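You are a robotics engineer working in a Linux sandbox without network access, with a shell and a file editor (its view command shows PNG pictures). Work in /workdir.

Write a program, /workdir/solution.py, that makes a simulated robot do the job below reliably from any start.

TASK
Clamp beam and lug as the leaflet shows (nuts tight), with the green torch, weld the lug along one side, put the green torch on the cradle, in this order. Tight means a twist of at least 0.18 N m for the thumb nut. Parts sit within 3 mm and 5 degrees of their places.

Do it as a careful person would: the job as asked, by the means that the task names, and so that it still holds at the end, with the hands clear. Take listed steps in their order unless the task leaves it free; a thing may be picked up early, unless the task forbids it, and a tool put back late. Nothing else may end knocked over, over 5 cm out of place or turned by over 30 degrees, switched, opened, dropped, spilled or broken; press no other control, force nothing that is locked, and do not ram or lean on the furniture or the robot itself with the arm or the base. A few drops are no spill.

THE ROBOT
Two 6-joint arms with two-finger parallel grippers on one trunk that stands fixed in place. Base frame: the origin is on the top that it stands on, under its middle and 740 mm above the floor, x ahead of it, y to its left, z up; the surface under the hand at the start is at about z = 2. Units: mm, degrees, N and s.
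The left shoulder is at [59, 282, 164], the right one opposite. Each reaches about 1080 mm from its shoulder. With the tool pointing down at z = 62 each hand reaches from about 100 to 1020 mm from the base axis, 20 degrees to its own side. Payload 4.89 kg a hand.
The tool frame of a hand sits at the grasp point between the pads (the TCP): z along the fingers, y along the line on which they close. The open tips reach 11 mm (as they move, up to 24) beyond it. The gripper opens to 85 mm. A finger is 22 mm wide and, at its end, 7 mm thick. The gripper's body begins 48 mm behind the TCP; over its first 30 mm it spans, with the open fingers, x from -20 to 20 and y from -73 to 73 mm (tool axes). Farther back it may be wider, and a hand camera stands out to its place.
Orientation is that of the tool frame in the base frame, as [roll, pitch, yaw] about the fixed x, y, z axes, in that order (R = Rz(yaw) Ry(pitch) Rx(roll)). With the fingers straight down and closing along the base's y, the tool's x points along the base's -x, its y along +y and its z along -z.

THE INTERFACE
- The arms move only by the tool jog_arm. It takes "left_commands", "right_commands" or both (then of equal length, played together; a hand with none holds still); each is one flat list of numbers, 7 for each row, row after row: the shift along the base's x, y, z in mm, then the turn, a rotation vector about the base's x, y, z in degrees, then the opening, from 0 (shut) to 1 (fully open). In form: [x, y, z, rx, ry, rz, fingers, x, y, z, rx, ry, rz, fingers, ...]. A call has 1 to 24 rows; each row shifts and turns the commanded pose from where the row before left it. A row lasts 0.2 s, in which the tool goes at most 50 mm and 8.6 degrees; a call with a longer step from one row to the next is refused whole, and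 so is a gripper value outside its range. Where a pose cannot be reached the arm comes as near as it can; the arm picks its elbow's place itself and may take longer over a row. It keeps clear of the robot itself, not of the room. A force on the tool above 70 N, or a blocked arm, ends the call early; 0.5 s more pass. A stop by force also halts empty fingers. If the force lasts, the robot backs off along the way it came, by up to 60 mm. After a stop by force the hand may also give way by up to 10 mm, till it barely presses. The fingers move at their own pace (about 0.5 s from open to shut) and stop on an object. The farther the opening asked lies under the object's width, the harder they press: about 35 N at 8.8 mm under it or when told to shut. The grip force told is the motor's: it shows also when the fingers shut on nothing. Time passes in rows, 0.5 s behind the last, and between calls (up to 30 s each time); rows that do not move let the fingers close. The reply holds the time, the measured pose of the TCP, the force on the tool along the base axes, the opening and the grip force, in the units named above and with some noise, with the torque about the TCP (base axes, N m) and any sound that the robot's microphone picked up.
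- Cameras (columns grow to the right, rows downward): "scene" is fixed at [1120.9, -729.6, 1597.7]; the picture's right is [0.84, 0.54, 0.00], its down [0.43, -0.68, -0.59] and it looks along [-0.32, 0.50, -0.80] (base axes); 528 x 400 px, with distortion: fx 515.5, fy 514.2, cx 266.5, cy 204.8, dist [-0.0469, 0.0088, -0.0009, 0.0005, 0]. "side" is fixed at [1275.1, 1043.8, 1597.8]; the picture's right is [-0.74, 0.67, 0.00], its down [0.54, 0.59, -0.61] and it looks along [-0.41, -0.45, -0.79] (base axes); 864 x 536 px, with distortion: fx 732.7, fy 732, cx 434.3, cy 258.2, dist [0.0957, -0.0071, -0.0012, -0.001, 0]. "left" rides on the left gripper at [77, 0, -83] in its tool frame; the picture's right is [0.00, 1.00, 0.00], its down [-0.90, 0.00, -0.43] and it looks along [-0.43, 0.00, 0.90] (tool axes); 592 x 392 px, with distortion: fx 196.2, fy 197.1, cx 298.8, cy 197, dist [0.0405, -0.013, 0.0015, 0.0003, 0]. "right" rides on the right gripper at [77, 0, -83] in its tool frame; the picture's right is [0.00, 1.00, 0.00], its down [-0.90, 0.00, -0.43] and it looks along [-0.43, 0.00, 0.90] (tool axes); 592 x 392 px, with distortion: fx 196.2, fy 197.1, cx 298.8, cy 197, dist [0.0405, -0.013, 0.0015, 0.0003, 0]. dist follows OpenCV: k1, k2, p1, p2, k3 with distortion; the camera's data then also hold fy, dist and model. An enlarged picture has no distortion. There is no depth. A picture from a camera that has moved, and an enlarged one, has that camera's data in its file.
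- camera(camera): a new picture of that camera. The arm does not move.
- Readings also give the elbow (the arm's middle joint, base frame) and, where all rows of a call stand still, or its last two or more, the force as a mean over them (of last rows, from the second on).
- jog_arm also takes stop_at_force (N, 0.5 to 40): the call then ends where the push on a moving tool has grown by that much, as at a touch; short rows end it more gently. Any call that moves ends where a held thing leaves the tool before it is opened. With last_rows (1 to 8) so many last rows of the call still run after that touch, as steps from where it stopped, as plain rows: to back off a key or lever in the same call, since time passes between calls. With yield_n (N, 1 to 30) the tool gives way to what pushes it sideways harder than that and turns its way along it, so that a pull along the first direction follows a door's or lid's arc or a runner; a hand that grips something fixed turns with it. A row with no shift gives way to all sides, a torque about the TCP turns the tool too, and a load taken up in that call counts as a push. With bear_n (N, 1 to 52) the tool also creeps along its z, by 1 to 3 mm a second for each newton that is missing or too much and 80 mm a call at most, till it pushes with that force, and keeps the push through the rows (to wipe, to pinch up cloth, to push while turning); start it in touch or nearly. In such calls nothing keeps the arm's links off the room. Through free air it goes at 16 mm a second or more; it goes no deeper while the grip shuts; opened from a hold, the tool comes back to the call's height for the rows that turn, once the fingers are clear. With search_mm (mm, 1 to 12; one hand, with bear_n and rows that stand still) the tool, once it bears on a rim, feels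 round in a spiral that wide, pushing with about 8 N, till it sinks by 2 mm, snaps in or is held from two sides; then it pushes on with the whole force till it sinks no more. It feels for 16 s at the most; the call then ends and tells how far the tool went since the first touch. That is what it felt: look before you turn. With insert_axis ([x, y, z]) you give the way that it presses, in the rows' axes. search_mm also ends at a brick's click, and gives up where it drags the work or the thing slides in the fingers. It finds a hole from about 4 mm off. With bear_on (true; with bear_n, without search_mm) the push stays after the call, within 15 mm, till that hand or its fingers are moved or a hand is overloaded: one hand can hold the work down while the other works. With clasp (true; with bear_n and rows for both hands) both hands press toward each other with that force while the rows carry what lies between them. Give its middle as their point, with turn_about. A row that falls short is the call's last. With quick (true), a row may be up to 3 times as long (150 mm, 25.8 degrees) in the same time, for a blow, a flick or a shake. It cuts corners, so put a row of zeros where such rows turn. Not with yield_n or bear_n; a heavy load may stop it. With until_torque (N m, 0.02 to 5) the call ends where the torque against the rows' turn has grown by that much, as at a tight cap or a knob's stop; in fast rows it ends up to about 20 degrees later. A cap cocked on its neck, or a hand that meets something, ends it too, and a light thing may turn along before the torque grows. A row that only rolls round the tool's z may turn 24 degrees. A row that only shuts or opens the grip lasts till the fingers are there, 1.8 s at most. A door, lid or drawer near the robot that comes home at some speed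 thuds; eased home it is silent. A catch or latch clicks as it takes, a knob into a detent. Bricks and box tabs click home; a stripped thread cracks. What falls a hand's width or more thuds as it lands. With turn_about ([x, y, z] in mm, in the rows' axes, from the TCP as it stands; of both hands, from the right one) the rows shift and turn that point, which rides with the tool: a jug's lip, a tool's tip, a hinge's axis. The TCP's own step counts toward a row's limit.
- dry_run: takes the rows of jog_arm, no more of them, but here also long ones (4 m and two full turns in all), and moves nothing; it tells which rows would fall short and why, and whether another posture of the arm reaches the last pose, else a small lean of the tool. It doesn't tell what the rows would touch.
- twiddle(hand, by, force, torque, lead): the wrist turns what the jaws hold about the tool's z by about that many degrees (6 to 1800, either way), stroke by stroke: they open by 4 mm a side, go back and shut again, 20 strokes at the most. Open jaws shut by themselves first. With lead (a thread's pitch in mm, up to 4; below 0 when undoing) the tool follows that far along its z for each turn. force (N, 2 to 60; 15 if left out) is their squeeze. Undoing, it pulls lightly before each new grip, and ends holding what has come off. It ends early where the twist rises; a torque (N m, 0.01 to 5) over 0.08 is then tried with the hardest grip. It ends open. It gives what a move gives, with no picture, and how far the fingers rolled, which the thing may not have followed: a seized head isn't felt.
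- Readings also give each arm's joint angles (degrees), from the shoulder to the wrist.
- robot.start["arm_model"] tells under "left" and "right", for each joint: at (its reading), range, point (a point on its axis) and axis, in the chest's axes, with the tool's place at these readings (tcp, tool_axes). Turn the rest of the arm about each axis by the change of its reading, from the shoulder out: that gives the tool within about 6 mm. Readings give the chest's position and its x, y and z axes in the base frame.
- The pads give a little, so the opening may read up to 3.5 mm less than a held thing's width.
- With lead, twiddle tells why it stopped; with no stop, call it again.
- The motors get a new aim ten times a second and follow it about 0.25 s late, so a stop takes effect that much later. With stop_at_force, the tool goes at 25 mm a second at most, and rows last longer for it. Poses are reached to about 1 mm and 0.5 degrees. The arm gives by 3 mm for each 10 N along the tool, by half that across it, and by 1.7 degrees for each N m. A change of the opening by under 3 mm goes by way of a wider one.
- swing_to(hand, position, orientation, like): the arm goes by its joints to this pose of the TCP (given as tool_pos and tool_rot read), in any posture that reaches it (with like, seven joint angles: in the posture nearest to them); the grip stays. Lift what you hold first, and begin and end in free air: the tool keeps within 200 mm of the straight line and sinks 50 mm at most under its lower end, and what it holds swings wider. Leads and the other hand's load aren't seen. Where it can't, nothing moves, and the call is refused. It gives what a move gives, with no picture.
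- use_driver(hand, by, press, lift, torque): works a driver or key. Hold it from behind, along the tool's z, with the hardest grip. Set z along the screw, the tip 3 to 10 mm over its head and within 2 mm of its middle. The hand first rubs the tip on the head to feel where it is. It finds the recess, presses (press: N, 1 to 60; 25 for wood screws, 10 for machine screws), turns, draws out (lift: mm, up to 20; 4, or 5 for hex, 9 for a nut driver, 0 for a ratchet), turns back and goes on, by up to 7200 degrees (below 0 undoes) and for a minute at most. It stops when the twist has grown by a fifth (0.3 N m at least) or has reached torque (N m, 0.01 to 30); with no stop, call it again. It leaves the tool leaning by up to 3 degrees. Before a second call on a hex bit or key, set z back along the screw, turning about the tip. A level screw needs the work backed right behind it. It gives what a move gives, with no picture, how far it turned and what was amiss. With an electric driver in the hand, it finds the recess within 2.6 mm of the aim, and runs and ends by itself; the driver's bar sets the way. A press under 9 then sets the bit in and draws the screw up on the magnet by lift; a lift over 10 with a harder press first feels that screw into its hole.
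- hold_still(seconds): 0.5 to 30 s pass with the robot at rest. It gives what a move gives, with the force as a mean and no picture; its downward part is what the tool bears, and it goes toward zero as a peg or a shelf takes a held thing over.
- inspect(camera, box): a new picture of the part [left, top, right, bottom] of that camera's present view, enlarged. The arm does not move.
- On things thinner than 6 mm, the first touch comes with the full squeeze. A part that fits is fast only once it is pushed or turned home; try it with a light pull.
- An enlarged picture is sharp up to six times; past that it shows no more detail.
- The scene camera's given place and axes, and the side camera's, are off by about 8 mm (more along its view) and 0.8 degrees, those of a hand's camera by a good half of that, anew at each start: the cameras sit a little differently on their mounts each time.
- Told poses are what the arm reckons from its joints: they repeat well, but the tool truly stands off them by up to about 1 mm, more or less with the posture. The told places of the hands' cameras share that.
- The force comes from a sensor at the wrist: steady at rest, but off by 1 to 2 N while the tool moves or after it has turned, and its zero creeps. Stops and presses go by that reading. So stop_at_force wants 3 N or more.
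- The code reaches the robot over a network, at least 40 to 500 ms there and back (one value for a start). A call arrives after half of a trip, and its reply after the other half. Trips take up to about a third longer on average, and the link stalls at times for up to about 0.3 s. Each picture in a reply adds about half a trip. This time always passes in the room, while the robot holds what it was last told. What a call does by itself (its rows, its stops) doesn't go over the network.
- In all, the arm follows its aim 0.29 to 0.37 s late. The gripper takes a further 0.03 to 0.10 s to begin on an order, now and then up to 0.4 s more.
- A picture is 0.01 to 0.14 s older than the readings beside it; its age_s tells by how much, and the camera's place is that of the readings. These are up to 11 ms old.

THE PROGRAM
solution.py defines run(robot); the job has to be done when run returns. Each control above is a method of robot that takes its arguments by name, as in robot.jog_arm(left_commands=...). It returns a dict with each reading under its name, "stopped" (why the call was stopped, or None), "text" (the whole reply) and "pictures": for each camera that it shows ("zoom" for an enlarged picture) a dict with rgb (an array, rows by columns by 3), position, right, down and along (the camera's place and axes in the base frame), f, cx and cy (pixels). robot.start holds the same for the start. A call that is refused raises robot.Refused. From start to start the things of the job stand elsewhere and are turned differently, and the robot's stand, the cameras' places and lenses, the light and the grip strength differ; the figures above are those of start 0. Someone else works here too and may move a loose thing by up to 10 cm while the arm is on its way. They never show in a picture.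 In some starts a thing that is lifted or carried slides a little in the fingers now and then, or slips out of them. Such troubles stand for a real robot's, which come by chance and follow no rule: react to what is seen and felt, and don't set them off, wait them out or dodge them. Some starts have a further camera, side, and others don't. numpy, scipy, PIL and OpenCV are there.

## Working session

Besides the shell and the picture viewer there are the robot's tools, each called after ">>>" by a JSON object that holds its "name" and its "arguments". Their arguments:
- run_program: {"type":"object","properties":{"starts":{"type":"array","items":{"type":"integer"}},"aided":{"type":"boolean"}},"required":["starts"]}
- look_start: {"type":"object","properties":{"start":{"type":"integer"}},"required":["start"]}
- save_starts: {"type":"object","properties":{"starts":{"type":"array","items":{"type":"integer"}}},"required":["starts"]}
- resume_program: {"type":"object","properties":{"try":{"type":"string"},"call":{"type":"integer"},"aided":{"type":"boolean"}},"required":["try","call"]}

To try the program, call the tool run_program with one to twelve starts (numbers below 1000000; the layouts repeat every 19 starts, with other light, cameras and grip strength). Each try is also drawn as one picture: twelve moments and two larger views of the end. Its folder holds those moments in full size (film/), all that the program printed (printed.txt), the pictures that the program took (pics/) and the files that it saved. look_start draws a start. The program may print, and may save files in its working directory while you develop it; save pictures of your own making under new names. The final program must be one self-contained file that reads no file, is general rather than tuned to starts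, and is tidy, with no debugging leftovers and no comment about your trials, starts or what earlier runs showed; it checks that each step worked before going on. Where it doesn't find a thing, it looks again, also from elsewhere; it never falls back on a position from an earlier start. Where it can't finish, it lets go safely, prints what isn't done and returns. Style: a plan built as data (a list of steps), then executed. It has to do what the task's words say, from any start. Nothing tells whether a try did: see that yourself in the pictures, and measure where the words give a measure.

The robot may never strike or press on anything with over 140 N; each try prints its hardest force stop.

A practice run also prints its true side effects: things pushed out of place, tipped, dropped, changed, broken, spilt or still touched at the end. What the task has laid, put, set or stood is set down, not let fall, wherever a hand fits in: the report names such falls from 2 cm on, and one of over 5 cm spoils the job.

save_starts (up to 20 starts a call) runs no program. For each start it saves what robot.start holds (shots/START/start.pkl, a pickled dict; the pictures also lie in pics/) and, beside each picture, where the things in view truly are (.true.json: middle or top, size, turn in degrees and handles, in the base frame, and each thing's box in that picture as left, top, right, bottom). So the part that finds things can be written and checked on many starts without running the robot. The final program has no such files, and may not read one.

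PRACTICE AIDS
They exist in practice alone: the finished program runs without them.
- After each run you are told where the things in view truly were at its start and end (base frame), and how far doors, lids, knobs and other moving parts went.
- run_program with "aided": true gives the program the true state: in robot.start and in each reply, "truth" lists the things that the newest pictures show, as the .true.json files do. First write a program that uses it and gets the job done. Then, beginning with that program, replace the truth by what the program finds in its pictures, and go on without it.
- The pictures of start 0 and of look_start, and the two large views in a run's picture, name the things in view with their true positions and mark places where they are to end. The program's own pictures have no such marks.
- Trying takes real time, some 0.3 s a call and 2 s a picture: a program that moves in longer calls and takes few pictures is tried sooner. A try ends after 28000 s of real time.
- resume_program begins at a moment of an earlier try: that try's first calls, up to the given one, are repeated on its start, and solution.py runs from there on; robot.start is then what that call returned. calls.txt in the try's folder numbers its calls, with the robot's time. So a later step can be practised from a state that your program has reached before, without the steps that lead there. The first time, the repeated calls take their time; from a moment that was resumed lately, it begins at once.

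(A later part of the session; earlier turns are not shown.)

```bash
cd /workdir && ls -la . src dev runs && wc -l src/*.py dev/*.py && cat src/a_geometry.py src/b_models.py
```

```text
.:
total 76
drwxr-xr-x  8 agent agent  4096 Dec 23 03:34 .
drwxr-xr-x 22 root  root   4096 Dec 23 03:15 ..
drwxr-xr-x  2 agent agent  4096 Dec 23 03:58 dev
drwxr-xr-x  2 agent agent  4096 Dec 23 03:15 pics
drwxr-xr-x 20 agent agent  4096 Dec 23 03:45 runs
drwxr-xr-x 21 agent agent  4096 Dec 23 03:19 shots
-rw-r--r--  1 agent agent 44138 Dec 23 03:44 solution.py
drwxr-xr-x  2 agent agent  4096 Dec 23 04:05 src
drwxr-xr-x  3 agent agent  4096 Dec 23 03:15 start0

dev:
total 11824
drwxr-xr-x 2 agent agent    4096 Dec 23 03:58 .
drwxr-xr-x 8 agent agent    4096 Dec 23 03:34 ..
-rw-r--r-- 1 agent agent     393 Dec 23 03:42 build.py
-rw-r--r-- 1 agent agent    1148 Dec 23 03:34 cal.py
-rw-r--r-- 1 agent agent    1453 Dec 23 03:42 draw.py
-rw-r--r-- 1 agent agent     148 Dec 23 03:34 dv.py
-rw-r--r-- 1 agent agent    1292 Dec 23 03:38 kin.py
-rw-r--r-- 1 agent agent   20250 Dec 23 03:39 layouts.txt
-rw-r--r-- 1 agent agent    2330 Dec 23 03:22 lib0.py
-rw-r--r-- 1 agent agent    1734 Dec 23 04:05 load.py
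-rw-r--r-- 1 agent agent 2563166 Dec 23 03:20 m0.png
-rw-r--r-- 1 agent agent 2583639 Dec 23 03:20 m1.png
-rw-r--r-- 1 agent agent 2628782 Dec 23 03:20 m2.png
-rw-r--r-- 1 agent agent  392151 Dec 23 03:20 m3.png
-rw-r--r-- 1 agent agent     457 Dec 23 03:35 m4.pkl
-rw-r--r-- 1 agent agent    4882 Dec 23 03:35 mod1.py
-rw-r--r-- 1 agent agent    2648 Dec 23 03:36 mod2.py
-rw-r--r-- 1 agent agent     698 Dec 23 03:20 mont.py
-rw-r--r-- 1 agent agent     128 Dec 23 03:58 par.sh
-rw-r--r-- 1 agent agent    2090 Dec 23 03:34 pfit.py
-rw-r--r-- 1 agent agent     534 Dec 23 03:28 show.py
-rw-r--r-- 1 agent agent     533 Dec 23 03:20 sum.py
-rw-r--r-- 1 agent agent 2451761 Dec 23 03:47 t.png
-rw-r--r-- 1 agent agent 1377043 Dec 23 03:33 t1.png
-rw-r--r-- 1 agent agent     589 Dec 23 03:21 tile.py
-rw-r--r-- 1 agent agent    1526 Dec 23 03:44 x1.py

runs:
total 80
drwxr-xr-x 20 agent agent 4096 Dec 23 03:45 .
drwxr-xr-x  8 agent agent 4096 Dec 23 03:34 ..
drwxr-xr-x  4 agent agent 4096 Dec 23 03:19 002_start0
drwxr-xr-x  4 agent agent 4096 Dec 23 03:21 003_start2
drwxr-xr-x  4 agent agent 4096 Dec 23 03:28 004_start15
drwxr-xr-x  4 agent agent 4096 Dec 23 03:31 005_start5
drwxr-xr-x  4 agent agent 4096 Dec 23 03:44 006_start0
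drwxr-xr-x  4 agent agent 4096 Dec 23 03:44 006_start1
drwxr-xr-x  4 agent agent 4096 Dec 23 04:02 007_start19
drwxr-xr-x  4 agent agent 4096 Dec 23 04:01 007_start20
drwxr-xr-x  4 agent agent 4096 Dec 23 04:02 007_start21
drwxr-xr-x  4 agent agent 4096 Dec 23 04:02 007_start22
drwxr-xr-x  4 agent agent 4096 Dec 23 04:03 007_start23
drwxr-xr-x  4 agent agent 4096 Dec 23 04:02 007_start24
drwxr-xr-x  4 agent agent 4096 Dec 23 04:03 007_start26
drwxr-xr-x  4 agent agent 4096 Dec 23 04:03 007_start27
drwxr-xr-x  4 agent agent 4096 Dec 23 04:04 007_start29
drwxr-xr-x  4 agent agent 4096 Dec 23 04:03 007_start31
drwxr-xr-x  4 agent agent 4096 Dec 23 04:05 007_start32
drwxr-xr-x  4 agent agent 4096 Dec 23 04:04 007_start33

src:
total 80
drwxr-xr-x 2 agent agent  4096 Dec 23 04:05 .
drwxr-xr-x 8 agent agent  4096 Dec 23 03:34 ..
-rw-r--r-- 1 agent agent  7158 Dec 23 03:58 a_geometry.py
-rw-r--r-- 1 agent agent  4001 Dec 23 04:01 b_models.py
-rw-r--r-- 1 agent agent 11115 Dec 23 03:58 c_vision.py
-rw-r--r-- 1 agent agent  8210 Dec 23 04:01 d_search.py
-rw-r--r-- 1 agent agent  7093 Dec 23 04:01 e_arm.py
-rw-r--r-- 1 agent agent  9453 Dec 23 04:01 f_rig.py
-rw-r--r-- 1 agent agent  5916 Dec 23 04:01 g_survey.py
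-rw-r--r-- 1 agent agent  7310 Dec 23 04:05 h_grasps.py
  192 src/a_geometry.py
   64 src/b_models.py
  209 src/c_vision.py
  149 src/d_search.py
  125 src/e_arm.py
  187 src/f_rig.py
  134 src/g_survey.py
  164 src/h_grasps.py
    8 dev/build.py
   23 dev/cal.py
   28 dev/draw.py
    3 dev/dv.py
   21 dev/kin.py
   44 dev/lib0.py
   28 dev/load.py
   60 dev/mod1.py
   31 dev/mod2.py
   18 dev/mont.py
   35 dev/pfit.py
    8 dev/show.py
   10 dev/sum.py
   11 dev/tile.py
   30 dev/x1.py
 1582 total
import itertools
from dataclasses import dataclass, field

import cv2
import numpy as np
from scipy import fft, ndimage
from scipy.spatial import ConvexHull
from scipy.spatial.transform import Rotation

# ---------------------------------------------------------------- poses (mm, degrees)

X, Y, Z = np.eye(3)


class Trouble(Exception):
    """A step did not work out."""


def unit(v):
    v = np.asarray(v, float)
    return v / np.maximum(np.linalg.norm(v, axis=-1, keepdims=True), 1e-12)


def spin(rotvec):
    return Rotation.from_rotvec(np.asarray(rotvec, float), degrees=True).as_matrix()


def spin_of(matrix):
    return Rotation.from_matrix(matrix).as_rotvec(degrees=True)


def pose(position=(0, 0, 0), rotation=None):
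    frame = np.eye(4)
    frame[:3, 3] = position
    if rotation is not None:
        frame[:3, :3] = rotation
    return frame


def inverse(frame):
    return pose(-frame[:3, :3].T @ frame[:3, 3], frame[:3, :3].T)


def apply(frame, points):
    return np.asarray(points, float) @ frame[:3, :3].T + frame[:3, 3]


def shifted(frame, shift):
    return pose(frame[:3, 3] + shift, frame[:3, :3])


def gap(a, b):
    """Distance and angle between two poses."""
    return np.linalg.norm(a[:3, 3] - b[:3, 3]), np.linalg.norm(spin_of(a[:3, :3] @ b[:3, :3].T))


def blend(a, b, share):
    turn = spin(share * spin_of(b[:3, :3] @ a[:3, :3].T))
    return pose(a[:3, 3] + share * (b[:3, 3] - a[:3, 3]), turn @ a[:3, :3])


def angle_between(a, b):
    return np.degrees(np.arccos(np.clip(unit(a) @ unit(b), -1, 1)))


def heading(frame):
    return np.degrees(np.arctan2(frame[1, 0], frame[0, 0]))


def wrap(angle):
    return (angle + 180) % 360 - 180


# ---------------------------------------------------------------- solids


def box(x0, x1, y0, y1, z0, z1):
    return np.array(list(itertools.product((x0, x1), (y0, y1), (z0, z1))), float)


def prism(x0, x1, section):
    return np.array([(x, y, z) for x in (x0, x1) for y, z in section], float)


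def both_sides(piece):
    return [piece, piece * [1, -1, 1]]


def circle(centre, radius, axis=Z, count=24):
    a = unit(np.cross(axis, Y if abs(axis[1]) < 0.9 else X))
    turn = (np.arange(count)[:, None] + 0.5) * 2 * np.pi / count
    return np.asarray(centre, float) + radius * (np.cos(turn) * a + np.sin(turn) * np.cross(axis, a))


def turned(origin, profile, axis=Z):
    """A round piece from (place along the axis, radius) pairs."""
    return np.vstack([circle(np.add(origin, at * axis), radius, axis) for at, radius in profile])


class Solid:
    """A union of convex pieces, with sample points along the edges that a camera can see.

    rims are further circles drawn on its faces, as (centre, radius, normal of the face).
    """

    def __init__(self, pieces, rims=(), spacing=2.5):
        self.pieces = pieces
        self.corners = np.vstack(pieces)
        self.middle = (self.corners.min(0) + self.corners.max(0)) / 2
        self.radius = np.linalg.norm(self.corners - self.middle, axis=1).max()
        self.lows = np.array([piece.min(0) for piece in pieces])
        self.highs = np.array([piece.max(0) for piece in pieces])
        hulls = [ConvexHull(piece) for piece in pieces]
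        planes = [h.equations[np.unique(h.equations.round(4) + 0.0, axis=0, return_index=True)[1]] for h in hulls]
        self.first_plane = np.cumsum([0] + [len(p) for p in planes[:-1]])
        self.planes = np.vstack(planes)
        samples = np.array([s for hull in hulls for s in self._edge_samples(hull, spacing)])
        samples = list(samples[self._is_crease(samples)])
        for centre, radius, normal in rims:
            for point in circle(centre, radius, normal, 16):
                samples.append([point, unit(np.cross(normal, point - centre)), normal, normal])
        self.points, self.tangents, self.face_a, self.face_b = np.array(samples, float).transpose(1, 0, 2)
        bend = np.sum(self.face_a * self.face_b, axis=1)
        self.rounded = (bend > 0.9) & (bend < 0.99999)

    @staticmethod
    def _edge_samples(hull, spacing):
        for face, neighbours in enumerate(hull.neighbors):
            for k, other in enumerate(neighbours):
                normals = hull.equations[[face, other], :3]
                if other < face or normals[0] @ normals[1] > 0.9999:
                    continue
                a, b = hull.points[np.delete(hull.simplices[face], k)]
                count = max(1, int(round(np.linalg.norm(b - a) / spacing)))
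                for share in (np.arange(count) + 0.5) / count:
                    yield [a + share * (b - a), unit(b - a), *normals]

    def _is_crease(self, samples):
        """False for edges that are buried in, or flush with, another piece."""
        points, tangents, normals = samples[:, 0], samples[:, 1], samples[:, 2]
        filled = 0
        for turn in (np.arange(16) + 0.25) * np.pi / 8:
            around = np.cos(turn) * normals + np.sin(turn) * np.cross(tangents, normals)
            filled = filled + (self.depth(points + 0.2 * around) > 0)
        rounded = np.sum(normals * samples[:, 3], axis=1) > 0.9
        return (filled < 15) & ((filled != 8) | rounded)

    def depth(self, points):
        """How deep the points lie in the solid; below zero outside it."""
        heights = points @ self.planes[:, :3].T + self.planes[:, 3]
        return -np.maximum.reduceat(heights, self.first_plane, axis=1).min(1)

    def distance(self, points):
        """How far the points are from the boxes round the pieces; below zero inside one."""
        beyond = np.maximum(self.lows - points[:, None], points[:, None] - self.highs)
        return (np.linalg.norm(np.maximum(beyond, 0), axis=2) + np.minimum(beyond.max(2), 0)).min(1)

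    def hides(self, eye, points, grown=-0.15):
        """Which of the points lie behind the solid, seen from the eye."""
        height = self.planes[:, :3] @ eye + self.planes[:, 3] - grown
        slope = (points - eye) @ self.planes[:, :3].T
        slope[np.abs(slope) < 1e-9] = 1e-9
        crossing = -height / slope
        enters = np.maximum.reduceat(np.where(slope < 0, crossing, 0), self.first_plane, axis=1)
        leaves = np.minimum.reduceat(np.where(slope > 0, crossing, 1), self.first_plane, axis=1)
        return (np.maximum(enters, 0) < np.minimum(leaves, 1)).any(1)


@dataclass(eq=False)
class Thing:
    name: str
    solid: Solid
    pose: np.ndarray

    @property
    def middle(self):
        return apply(self.pose, self.solid.middle)

    def at(self, frame):
        return Thing(self.name, self.solid, frame)


def room_around(balls, things, horizon=40):
    """How far each ball is from the bench and from the things, up to the horizon."""
    flat = balls.reshape(-1, 4)
    room = np.minimum(flat[:, 2] - flat[:, 3], horizon)
    for thing in things:
        local = apply(inverse(thing.pose), flat[:, :3])
        beyond = np.maximum(thing.solid.lows.min(0) - local, local - thing.solid.highs.max(0)).max(1)
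        near = np.flatnonzero(beyond - flat[:, 3] < room)
        room[near] = np.minimum(room[near], thing.solid.distance(local[near]) - flat[near, 3])
    return room.reshape(balls.shape[:-1])


# ---------------------------------------------------------------- the things of the job, each in its own frame

PLATE_TOP = 42
SHOE_FLOOR, POST_TOP, STUD_TOP, STUD_X, PIN_LENGTH = 10, 90, 105, -20, 11
STRAP_THICKNESS, FORK_TOP = 8, 48
NUT_HEIGHT, THREAD_PITCH = 17, 1.25
LUG_HALF_LENGTH, LUG_HALF_THICKNESS = 32, 3
NOZZLE_WAY = unit([1, 0, -1])
NOZZLE_END = 40 * X + 78 * NOZZLE_WAY
TORCH_IN_CRADLE = pose([64.5, 0, 85])
LUG_IN_HOLDER = pose([0, 0, 8])


def octagon(width, height, corner):
    return [(a * y, b * z) for a in (-1, 1) for b in (-1, 1)
            for y, z in ((width, height - corner), (width - corner, height))]


def sign(depth, width, height, lean):
    """A flat foot and a face that leans back from its front edge, in strips so that their boxes hug it."""
    levels = np.linspace(0, 1, int(height / 14))
    face = [np.array([(depth / 2 - lean * share - back, side * width / 2, height * share)
                      for share in (low, high) for back in (0, 1) for side in (-1, 1)])
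            for low, high in zip(levels, levels[1:])]
    return Solid([box(-depth / 2, depth / 2 - 0.5, -width / 2, width / 2, 0, 0.8), *face], spacing=8)


PLATE_HOLES = [(x, y, PLATE_TOP) for x in range(-150, 151, 50) for y in (-75, -25, 25, 75)]
PLATE = Solid([box(-175, 175, -100, 100, 0, PLATE_TOP)],
              [(hole, 8, Z) for hole in PLATE_HOLES]
              + [((x, y, PLATE_TOP + 0.2), 13.1, Z) for x in (-100, 100) for y in (-25, 25)], spacing=6)
SHOE = Solid([box(-35.8, 24, -34, 34, 0, SHOE_FLOOR),
              np.vstack([box(-35.8, -1, -15, 15, 9, POST_TOP - 2), box(-35.8, -3, -15, 15, 9, POST_TOP)]),
              *both_sides(prism(-0.6, 24, [(23.7, 9), (34, 9), (34, 30), (25.7, 30), (23.7, 28)])),
              *both_sides(turned(25 * Y, [(1, 7.8), (1.5 - PIN_LENGTH, 7.8), (-PIN_LENGTH, 6.3)])),
              turned(STUD_X * X, [(POST_TOP - 1, 4), (STUD_TOP - 1, 4), (STUD_TOP, 3)])], spacing=3)
BEAM = Solid([box(-100, 100, -23, 23, 0, 5), box(-100, 100, -23, 23, 75, 80), box(-100, 100, -1.9, 1.9, 1, 79)],
             spacing=4)
STRAP = Solid([box(-16, 73, -15.5, 15.5, 0, STRAP_THICKNESS), *both_sides(box(-14, 14, 15.5, 20.5, -10, 8)),
               box(61, 73, -11, 11, 7, 35), box(61, 85, -3.6, 3.6, 34, FORK_TOP),
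               *both_sides(prism(61, 98, [(3.5, 34), (11, 34), (11, FORK_TOP), (5.5, FORK_TOP), (3.5, 46)]))],
              [(STRAP_THICKNESS * Z, 4.45, Z), (0 * Z, 4.45, -Z)])
NUT = Solid([turned(0 * Z, [(4, 14.5), (NUT_HEIGHT, 14.5)]), turned(0 * Z, [(0, 8), (5, 8)])],
            [(NUT_HEIGHT * Z, 4.4, Z), (0 * Z, 4.4, -Z)], spacing=3)
LUG = Solid([np.vstack([box(-32, 32, -3, 3, 0, 1)] + [(32 * np.cos(a), y, 50 + 32 * np.sin(a))
                                                      for a in np.linspace(0, np.pi, 17) for y in (-3, 3)])],
            [((0, 3 * side, 53), 11.1, side * Y) for side in (-1, 1)])
HOLDER = Solid([box(-45, 45, -25, 25, 0, 8), *both_sides(box(-30, 30, 5.6, 16, 7, 26))])
BOARD = Solid([box(-110, 110, -90, 90, 0, 14), box(-87, -63, -50, 54, 1, 28), box(-22, 2, -50, 54, 1, 28)],
              [((x, y, 14), 8.5, Z) for x in (40, 90) for y in (-45, 35)], spacing=5)
TORCH = Solid([np.vstack([prism(-120, -6, octagon(15.1, 16.1, 6)), prism(-126, 0, octagon(9.5, 10.1, 3.8))]),
               turned(0 * X, [(-1, 4.6), (30, 4.6)], X), turned(0 * X, [(-125, 12.1), (-161, 7.8)], X),
               turned(40 * X, [(18.7, 10.5), (28.4, 10.5)], NOZZLE_WAY),
               turned(40 * X, [(28, 9.8), (59, 9.8), (77.6, 7)], NOZZLE_WAY),
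               box(-52.4, -22.4, -21.5, -14, -8, 8)], spacing=3)
CRADLE = Solid([box(-72.5, 72.5, -40, 40, 0, 4)]
               + [piece for x in (-59.5, 49.5) for piece in (
                   box(x, x + 10, -24, 24, 1, 69),
                   *both_sides(prism(x, x + 10, [(16, 68), (24, 68), (24, 87), (20.2, 87), (16, 79)])))], spacing=3)
LEAFLET = sign(193, 420, 265, 146)
CARD = sign(117, 270, 169, 93)
WELDER = Solid([box(-158, 158, -95, 95, 16, 278)], spacing=8)
```

```bash
cd /workdir && cat src/c_vision.py src/d_search.py
```

```text
# ---------------------------------------------------------------- fitting solids to pictures

FREE = (30, 30, 30, 30, 30, 30)
STANDING = (30, 30, 0.01, 0.01, 0.01, 30)


def edge_field(tone):
    """A picture's edges as complex numbers with twice the direction across them, rows being the real axis."""
    doubled = np.sum((cv2.Sobel(tone, -1, 0, 1) + 1j * cv2.Sobel(tone, -1, 1, 0)) ** 2, axis=2) / 64
    return doubled / (np.abs(doubled) + 25)


class View:
    """A picture without distortion. The pose's axes are the picture's right, down and along."""

    def __init__(self, camera, picture, robot_balls):
        self.camera = camera
        self.rgb = np.ascontiguousarray(picture["rgb"])
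        self.size = np.array(self.rgb.shape[1::-1])
        self.focal = picture["f"]
        self.centre = np.array([picture["cx"], picture["cy"]])
        axes = np.array([picture["right"], picture["down"], picture["along"]]).T
        self.pose = self.told = pose(picture["position"], Rotation.from_matrix(axes).as_matrix())
        self.tone = cv2.GaussianBlur(np.sqrt(self.rgb.astype(np.float32) + 12) * 16, (0, 0), 0.8)
        self.grain = max(0.3, float(np.median(np.linalg.norm(self.tone[:, 2:] - self.tone[:, :-2], axis=2))) / 2)
        self.robot_balls = robot_balls
        self.robot_depth = None

    def mounted(self, mount):
        """Corrects the told pose, and notes for every fourth pixel how far away the robot is in the way."""
        self.pose = self.told @ mount
        columns, rows = np.meshgrid(*[np.arange(1.5, size + 2, 4) for size in self.size])
        rays = self.rays(np.dstack([columns, rows]))
        self.robot_depth = np.full(rows.shape, np.inf)
        for ball in self.robot_balls:
            to = ball[:3] - self.pose[:3, 3]
            if np.linalg.norm(to) > ball[3] + 20:
                ahead = rays @ to
                hit = (ahead > 0) & (to @ to - ahead ** 2 < (ball[3] + 1.5) ** 2)
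                self.robot_depth[hit] = np.minimum(self.robot_depth[hit], ahead[hit])
        return self

    def project(self, points):
        local = apply(inverse(self.pose), points)
        depth = np.maximum(local[..., 2], 1e-3)
        return self.centre + self.focal * local[..., :2] / depth[..., None], depth

    def contains(self, pixels, border=2):
        return np.all((pixels >= border) & (pixels <= self.size - 1 - border), axis=-1)

    def rays(self, pixels):
        flat = (pixels - self.centre) / self.focal
        return unit(flat @ self.pose[:3, :2].T + self.pose[:3, 2])

    def shows(self, points, things=()):
        """Which of the points are in the picture, and behind neither the robot nor one of the things."""
        eye = self.pose[:3, 3]
        pixels, _ = self.project(points)
        seen = self.contains(pixels, 3)
        cells = (pixels[seen] / 4).astype(int)
        seen[seen] = self.robot_depth[cells[:, 1], cells[:, 0]] > np.linalg.norm(points[seen] - eye, axis=1)
        rays = unit(points - eye)
        for thing in things:
            to = thing.middle - eye
            near = seen & (to @ to - (rays @ to) ** 2 < thing.solid.radius ** 2)
            if near.any():
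                back = inverse(thing.pose)
                seen[near] = ~thing.solid.hides(apply(back, eye), apply(back, points[near] - 2 * rays[near]), 0.7)
        return seen

    def visible_edges(self, thing, others=()):
        """Indices of the edge samples of a thing that show in the picture."""
        solid = thing.solid
        eye = apply(inverse(thing.pose), self.pose[:3, 3])
        sight = unit(eye - solid.points)
        a, b = np.sum(sight * solid.face_a, axis=1), np.sum(sight * solid.face_b, axis=1)
        facing = np.where(solid.rounded, a * b <= 0, np.maximum(a, b) > 0.05)
        index = np.flatnonzero(facing)
        index = index[self.shows(apply(thing.pose, solid.points[index]), [t for t in others if t is not thing])]
        return index[~solid.hides(eye, solid.points[index])]

    def line_up(self, thing, reach):
        """Turns the view till a thing's edges lie best on those in the picture, up to reach mm away."""
        index = self.visible_edges(thing)
        points = apply(thing.pose, thing.solid.points[index])
        pixels = self.project(points)[0]
        tangents = unit(self.project(points + thing.solid.tangents[index] @ thing.pose[:3, :3].T)[0] - pixels)
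        middle, depth = self.project(thing.middle)
        span = int(min(reach * self.focal / depth, 150))
        edges = np.pad(ndimage.gaussian_filter(edge_field(self.tone), 1.5), span)
        score = np.zeros((2 * span + 1, 2 * span + 1))
        for (column, row), tangent in zip(pixels.round().astype(int), tangents @ [1j, 1]):
            score -= (edges[row:row + 2 * span + 1, column:column + 2 * span + 1] / tangent ** 2).real
        if len(index) > 100:
            shift = np.array(np.unravel_index(score.argmax(), score.shape))[::-1] - span
            turn = spin(np.degrees(np.cross(self.rays(middle + shift), self.rays(middle))))
            self.pose = pose(self.pose[:3, 3], turn @ self.pose[:3, :3])

    def match_edges(self, thing, index, reach):
        """Looks up to reach mm across each edge sample for the edge in the picture.

        Gives the samples' places, the directions in which they must move, by how many mm,
        how clear each edge is (0 to 1), and the size of a pixel there.
        """
        points = apply(thing.pose, thing.solid.points[index])
        tangents = thing.solid.tangents[index] @ thing.pose[:3, :3].T
        pixels, depth = self.project(points)
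        ways = np.cross(points - self.pose[:3, 3], tangents)
        ways /= np.maximum(np.linalg.norm(ways @ self.pose[:3, :2], axis=1, keepdims=True), 1e-9)
        across = ways @ self.pose[:3, :2]
        along = across[:, ::-1] * [1, -1]
        pixel_size = depth / self.focal
        span = np.clip(reach / pixel_size, 2, 40)
        steps = np.arange(-int(span.max()) - 2, int(span.max()) + 3)
        lines = (pixels[:, None] + steps[:, None] * across[:, None]).astype(np.float32)
        strips = [cv2.remap(self.tone, lines + np.float32(side * along[:, None]), None, cv2.INTER_LINEAR,
                            borderMode=cv2.BORDER_REPLICATE) for side in (-1.5, 0, 1.5)]
        profile = sum(strips) / 3
        step = np.linalg.norm(profile[:, 2:] - profile[:, :-2], axis=2) / 2
        skew = np.linalg.norm(strips[2] - strips[0], axis=2)[:, 2:-2] / 3
        left, here, right = step[:, :-2], step[:, 1:-1], step[:, 2:]
        strength = np.maximum(here - 1.5 * skew - 0.8 * self.grain, 0) * ((here >= left) & (here > right))
        clarity = strength / (strength + 2.0)
        offsets = steps[2:-2] / span[:, None]
        best = np.argmax(clarity * np.maximum(1 - 0.6 * offsets ** 2, 0), axis=1)
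        pick = np.arange(len(best)), best
        peak = (left[pick] - right[pick]) / np.minimum(2 * (left[pick] + right[pick] - 2 * here[pick]), -1e-6)
        misses = (steps[2:-2][best] + np.clip(peak, -0.5, 0.5)) * pixel_size
        return points, ways, misses, clarity[pick], pixel_size


def nudged(frame, twist):
    return frame @ pose(twist[:3], spin(twist[3:]))


def twist_between(a, b):
    step = inverse(a) @ b
    return np.append(step[:3, 3], spin_of(step[:3, :3]))


def leverage(frame, points, ways):
    """How far points move along ways for each mm and degree that the frame moves in its own axes."""
    local = ways @ frame[:3, :3]
    return np.hstack([local, np.radians(np.cross(apply(inverse(frame), points), local))])


def fit(views, loose, fixed=(), others=(), reaches=(6, 4, 2.5, 1.5, 1, 1), view_play=None, mount_plays=None):
    """Moves things, and cameras if they have play, till the things' edges lie on those in the pictures.

    loose maps each thing that may move to its play: three lengths and three angles in its own axes.
    fixed things serve as landmarks, others only hide. mount_plays gives each camera a play that its views
    share; they are then first lined up on the first thing. Gives the correction of each such mount.
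    """
    mounts = {camera: Thing(camera, None, np.eye(4)) for camera in mount_plays or ()}
    movers = {**loose, **{mount: mount_plays[camera] for camera, mount in mounts.items()}}
    if view_play is not None:
        movers.update({view: view_play for view in views})
    column = {mover: slice(6 * k, 6 * k + 6) for k, mover in enumerate(movers)}
    expected = {mover: mover.pose for mover in movers}
    stiffness = 1 / np.concatenate([np.asarray(play, float) for play in movers.values()]) ** 2
    shown = [*loose, *fixed]
    blockers = list(dict.fromkeys([*shown, *others]))
    remounted = [view for view in views if view.camera in mounts]
    for view in remounted:
        view.line_up(shown[0], 5 * mount_plays[view.camera][2])
    for reach in reaches:
        rows, misses, weights, scales = [], [], [], []
        for view, thing in itertools.product(views, shown):
            index = view.visible_edges(thing, blockers)
            if len(index) < 4:
                continue
            points, ways, miss, clarity, pixel_size = view.match_edges(thing, index, reach)
            row = np.zeros((len(index), len(stiffness)))
            for mover, sign in ((thing, 1), (view, -1), (mounts.get(view.camera), -1)):
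                if mover in column:
                    row[:, column[mover]] = sign * leverage((thing if sign > 0 else view).pose, points, ways)
            rows.append(row)
            misses.append(miss)
            weights.append(clarity ** 2 / (0.3 ** 2 + pixel_size ** 2))
            scales.append(np.maximum(0.3 * reach, 0.7 * pixel_size))
        if not rows:
            break
        rows, misses, weights, scales = map(np.concatenate, (rows, misses, weights, scales))
        strain = np.concatenate([twist_between(expected[mover], mover.pose) for mover in movers])
        step = np.zeros(len(stiffness))
        for slack in (3, 2, 1.4, 1, 1):
            trust = weights / (1 + ((misses - rows @ step) / (slack * scales)) ** 2) ** 2
            step = np.linalg.solve((rows.T * trust) @ rows + np.diag(stiffness),
                                   rows.T @ (trust * misses) - stiffness * strain)
        for mover in movers:
            mover.pose = nudged(mover.pose, step[column[mover]])
        for view in remounted:
            shared = step[column[mounts[view.camera]]]
            view.pose, expected[view] = nudged(view.pose, shared), nudged(expected[view], shared)
    return {camera: mount.pose for camera, mount in mounts.items()}


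def support(views, thing, others=(), tolerance=0.8):
    """The share of a thing's visible edges that the pictures bear out, and how many samples show."""
    borne, count = 0.0, 0
    for view in views:
        index = view.visible_edges(thing, others)
        if len(index):
            _, _, miss, clarity, pixel_size = view.match_edges(thing, index, tolerance)
            borne += np.sum(np.minimum(2 * clarity, 1) * (np.abs(miss) < np.maximum(tolerance, 1.1 * pixel_size)))
            count += len(index)
    return borne / (count + 10), count


# ---------------------------------------------------------------- finding things whose place is not known

BENCH = np.array([[60.0, -520.0], [860.0, 900.0]])
COLOURS = {"blue": (196, 232, 0.38), "yellow": (40, 62, 0.55), "brass": (30, 62, 0.45), "green": (110, 165, 0.3),
           "red": (345, 20, 0.5)}


def colour_mask(view, colour):
    low, high, saturation = COLOURS[colour]
    smooth = cv2.GaussianBlur(view.rgb, (0, 0), 0.7).astype(np.float32)
    hue, depth, value = cv2.split(cv2.cvtColor(smooth, cv2.COLOR_RGB2HSV))
    return ((hue - low) % 360 < (high - low) % 360) & (depth > saturation) & (depth * value > 16)


def sample(view, image, points):
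    pixels = np.clip(view.project(points)[0].round(), 0, view.size - 1).astype(int)
    return image[pixels[..., 1], pixels[..., 0]]


def colour_share(views, points, colour, others=()):
    """The share of the points, as far as they show, that have the colour."""
    hits = np.concatenate([sample(v, colour_mask(v, colour), points[v.shows(points, others)]) for v in views])
    return hits.sum() / max(len(hits), 1)


def grid(low, high, cell):
    axes = [np.arange(a, b + cell / 2, cell) for a, b in zip(low, high)]
    return np.stack(np.meshgrid(*axes, indexing="ij"), axis=-1)


def level_edges(views, height, cell, colour):
    """The edges, or the borders of a colour, that the pictures show on a level plane."""
    places = grid([*BENCH[0], height], [*BENCH[1], height], cell)[:, :, 0]
    total, count = 0, 0
    for view in views:
        seen = view.shows(places.reshape(-1, 3)).reshape(places.shape[:2])
        tone = np.dstack([30 * colour_mask(view, colour)] * 3).astype(np.float32) if colour else view.tone
        plan = cv2.remap(tone, view.project(places)[0].astype(np.float32), None, cv2.INTER_LINEAR)
        total = total + ndimage.binary_erosion(seen) * edge_field(plan)
        count = count + seen
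    return ndimage.gaussian_filter(total / (count + 0.25 * len(views)), 0.7)


def standing_guesses(views, solid, levels, period, colour=None, rest=np.eye(4), count=6):
    """The likeliest poses of a solid at rest on the bench, judged by its level edges at these heights."""
    cell = 2.5 if solid.radius < 140 else 4
    points, ways = apply(rest, solid.points), solid.tangents @ rest[:3, :3].T
    layers = []
    for height in levels:
        edges = level_edges(views, height, cell, colour)
        shape = [fft.next_fast_len(n + 40) for n in edges.shape]
        level = (np.abs(points[:, 2] - height) < 0.5) & (np.abs(ways[:, 2]) < 0.01)
        layers.append((fft.fft2(np.complex64(edges), shape), points[level, :2] @ [1, 1j], ways[level, :2] @ [1, 1j]))
    best, best_turn = np.full(edges.shape, -np.inf), np.zeros(edges.shape)
    for turn in np.arange(0, np.radians(period), 1.6 * cell / solid.radius):
        product = 0
        for spectrum, places, tangents in layers:
            template = np.zeros(shape, np.complex64)
            cells = np.round(places * np.exp(1j * turn) / cell)
            np.add.at(template, (cells.real.astype(int), cells.imag.astype(int)), -(tangents * np.exp(1j * turn)) ** 2)
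            product = product + spectrum * np.conj(fft.fft2(template))
        score = fft.ifft2(product).real[:best.shape[0], :best.shape[1]]
        best_turn[score > best] = turn
        best = np.maximum(best, score)
    peaks = np.argwhere(best == ndimage.maximum_filter(best, 9))
    peaks = peaks[np.argsort(-best[tuple(peaks.T)])[:count]]
    return [pose([*(BENCH[0] + cell * peak), 0], spin(np.degrees(best_turn[tuple(peak)]) * Z)) @ rest for peak in peaks]


def colour_blobs(views, colour, others, cell=6):
    """Lumps of space over the bench that have the colour in most pictures, as lists of points, largest first."""
    places = grid([*BENCH[0], 3], [*BENCH[1], 165], cell)
    masks = [colour_mask(view, colour) for view in views]
    votes = sum(sample(view, np.pad(mask[1:-1, 1:-1], 1), places).astype(int) for view, mask in zip(views, masks))
    solid = votes >= 2
    points = places[solid]
    seen = np.array([view.shows(points, others) for view in views])
    hits = np.sum(seen & [sample(view, mask, points) for view, mask in zip(views, masks)], axis=0)
    solid[solid] = (hits >= max(2, 0.3 * len(views))) & (hits >= 0.74 * seen.sum(0))
    labels, count = ndimage.label(ndimage.binary_dilation(solid))
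    blobs = [places[solid & (labels == k + 1)] for k in range(count)]
    return sorted(blobs, key=len, reverse=True)


def stray_table(views, colour, places, others):
    """How far each place of a grid lies outside the colour's outlines or inside other things, with its slope."""
    points = places.reshape(-1, 3)
    squares, looks = 0, 0
    for view in views:
        distance = cv2.distanceTransform(np.uint8(~colour_mask(view, colour)), cv2.DIST_L2, 3)
        away = sample(view, np.minimum(distance, 999), points) * view.project(points)[1] / view.focal
        seen = view.shows(points)
        close = seen & (away > 0) & (away < 25)
        seen[close] = view.shows(points[close], others)
        squares, looks = squares + seen * np.minimum(away, 50) ** 2, looks + seen
    stray = np.sqrt(squares / np.maximum(looks, 1)) - room_around(np.pad(points, ((0, 0), (0, 1))), others, 0)
    stray = ndimage.gaussian_filter(stray.reshape(places.shape[:3]), 0.6)
    return np.stack([stray, *np.gradient(stray, points[1, 2] - points[0, 2])], axis=-1)


def tumbled_guesses(views, solid, colour, blob, others, count=100, cell=3):
    """The likeliest poses, however turned, of a painted solid within a blob of its colour."""
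    rng = np.random.default_rng(len(blob))
    low = blob.min(0) - 25
    table = stray_table(views, colour, grid(low, blob.max(0) + 25, cell), others)
    probes = np.vstack([piece for piece in solid.pieces if len(piece) <= 16]) - solid.middle
    on_a_face = spin(rng.uniform(0, 360, (1200, 1)) * Z) @ np.tile(Rotation.create_group("O").as_matrix(), (50, 1, 1))
    turns = np.vstack([on_a_face, Rotation.from_quat(rng.normal(size=(1500, 4))).as_matrix()])
    middles = blob[rng.integers(len(blob), size=len(turns))]
    for slack in np.geomspace(20, 3, 22):
        arms = probes @ turns.transpose(0, 2, 1)
        cells = np.clip(((middles[:, None] + arms - low) / cell).round().astype(int), 0, np.array(table.shape[:3]) - 1)
        found = table[cells[..., 0], cells[..., 1], cells[..., 2]]
        misses, slopes = found[..., :1], found[..., 1:]
        rows = np.concatenate([slopes, np.radians(np.cross(arms, slopes))], axis=2)
        trusted = (rows / (1 + (misses / slack) ** 2)).transpose(0, 2, 1)
        steps = -np.linalg.solve(trusted @ rows + 0.15 * np.eye(6), trusted @ misses)[..., 0]
        middles, turns = middles + steps[:, :3], spin(steps[:, 3:]) @ turns
    costs = np.minimum(misses[..., 0], 6).mean(1) - 0.5 * (np.abs(turns[:, 2]).max(1) > 0.97)

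    guesses = []
    left = np.argsort(costs)
    while len(left) and len(guesses) < 3 * count:
        k = left[0]
        frame = pose(middles[k] - turns[k] @ solid.middle, turns[k])
        filled = np.mean(solid.distance(apply(inverse(frame), blob)) < 4)
        guesses.append((costs[k] - 6 * filled, frame))
        alike = (np.linalg.norm(middles[left] - middles[k], axis=1) < 8) & (np.sum(turns[left] * turns[k], (1, 2)) > 2.95)
        left = left[~alike]
    return [frame for _, frame in sorted(guesses, key=lambda guess: guess[0])[:count]]


def best_fit(views, thing, guesses, play, others, enough=1.0):
    """Fits the thing from one guess after another. Gives the best support and the pose that has it."""
    best = 0, thing.pose
    for guess in guesses:
        candidate = thing.at(guess)
        fit(views, {candidate: play}, others=others, reaches=(8, 6, 4, 2.5))
        if support(views, candidate, others, 2)[0] > 0.3:
            fit(views, {candidate: play}, others=others, reaches=(4, 2.5, 1.5, 1.5))
        score = support(views, candidate, others, 1.2)[0]
        known = any(np.linalg.norm(other.middle - candidate.middle) < 12 for other in others if other.solid is thing.solid)
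        if score > best[0] and not known:
            best = score, candidate.pose
        if best[0] >= enough:
            break
    return best
```

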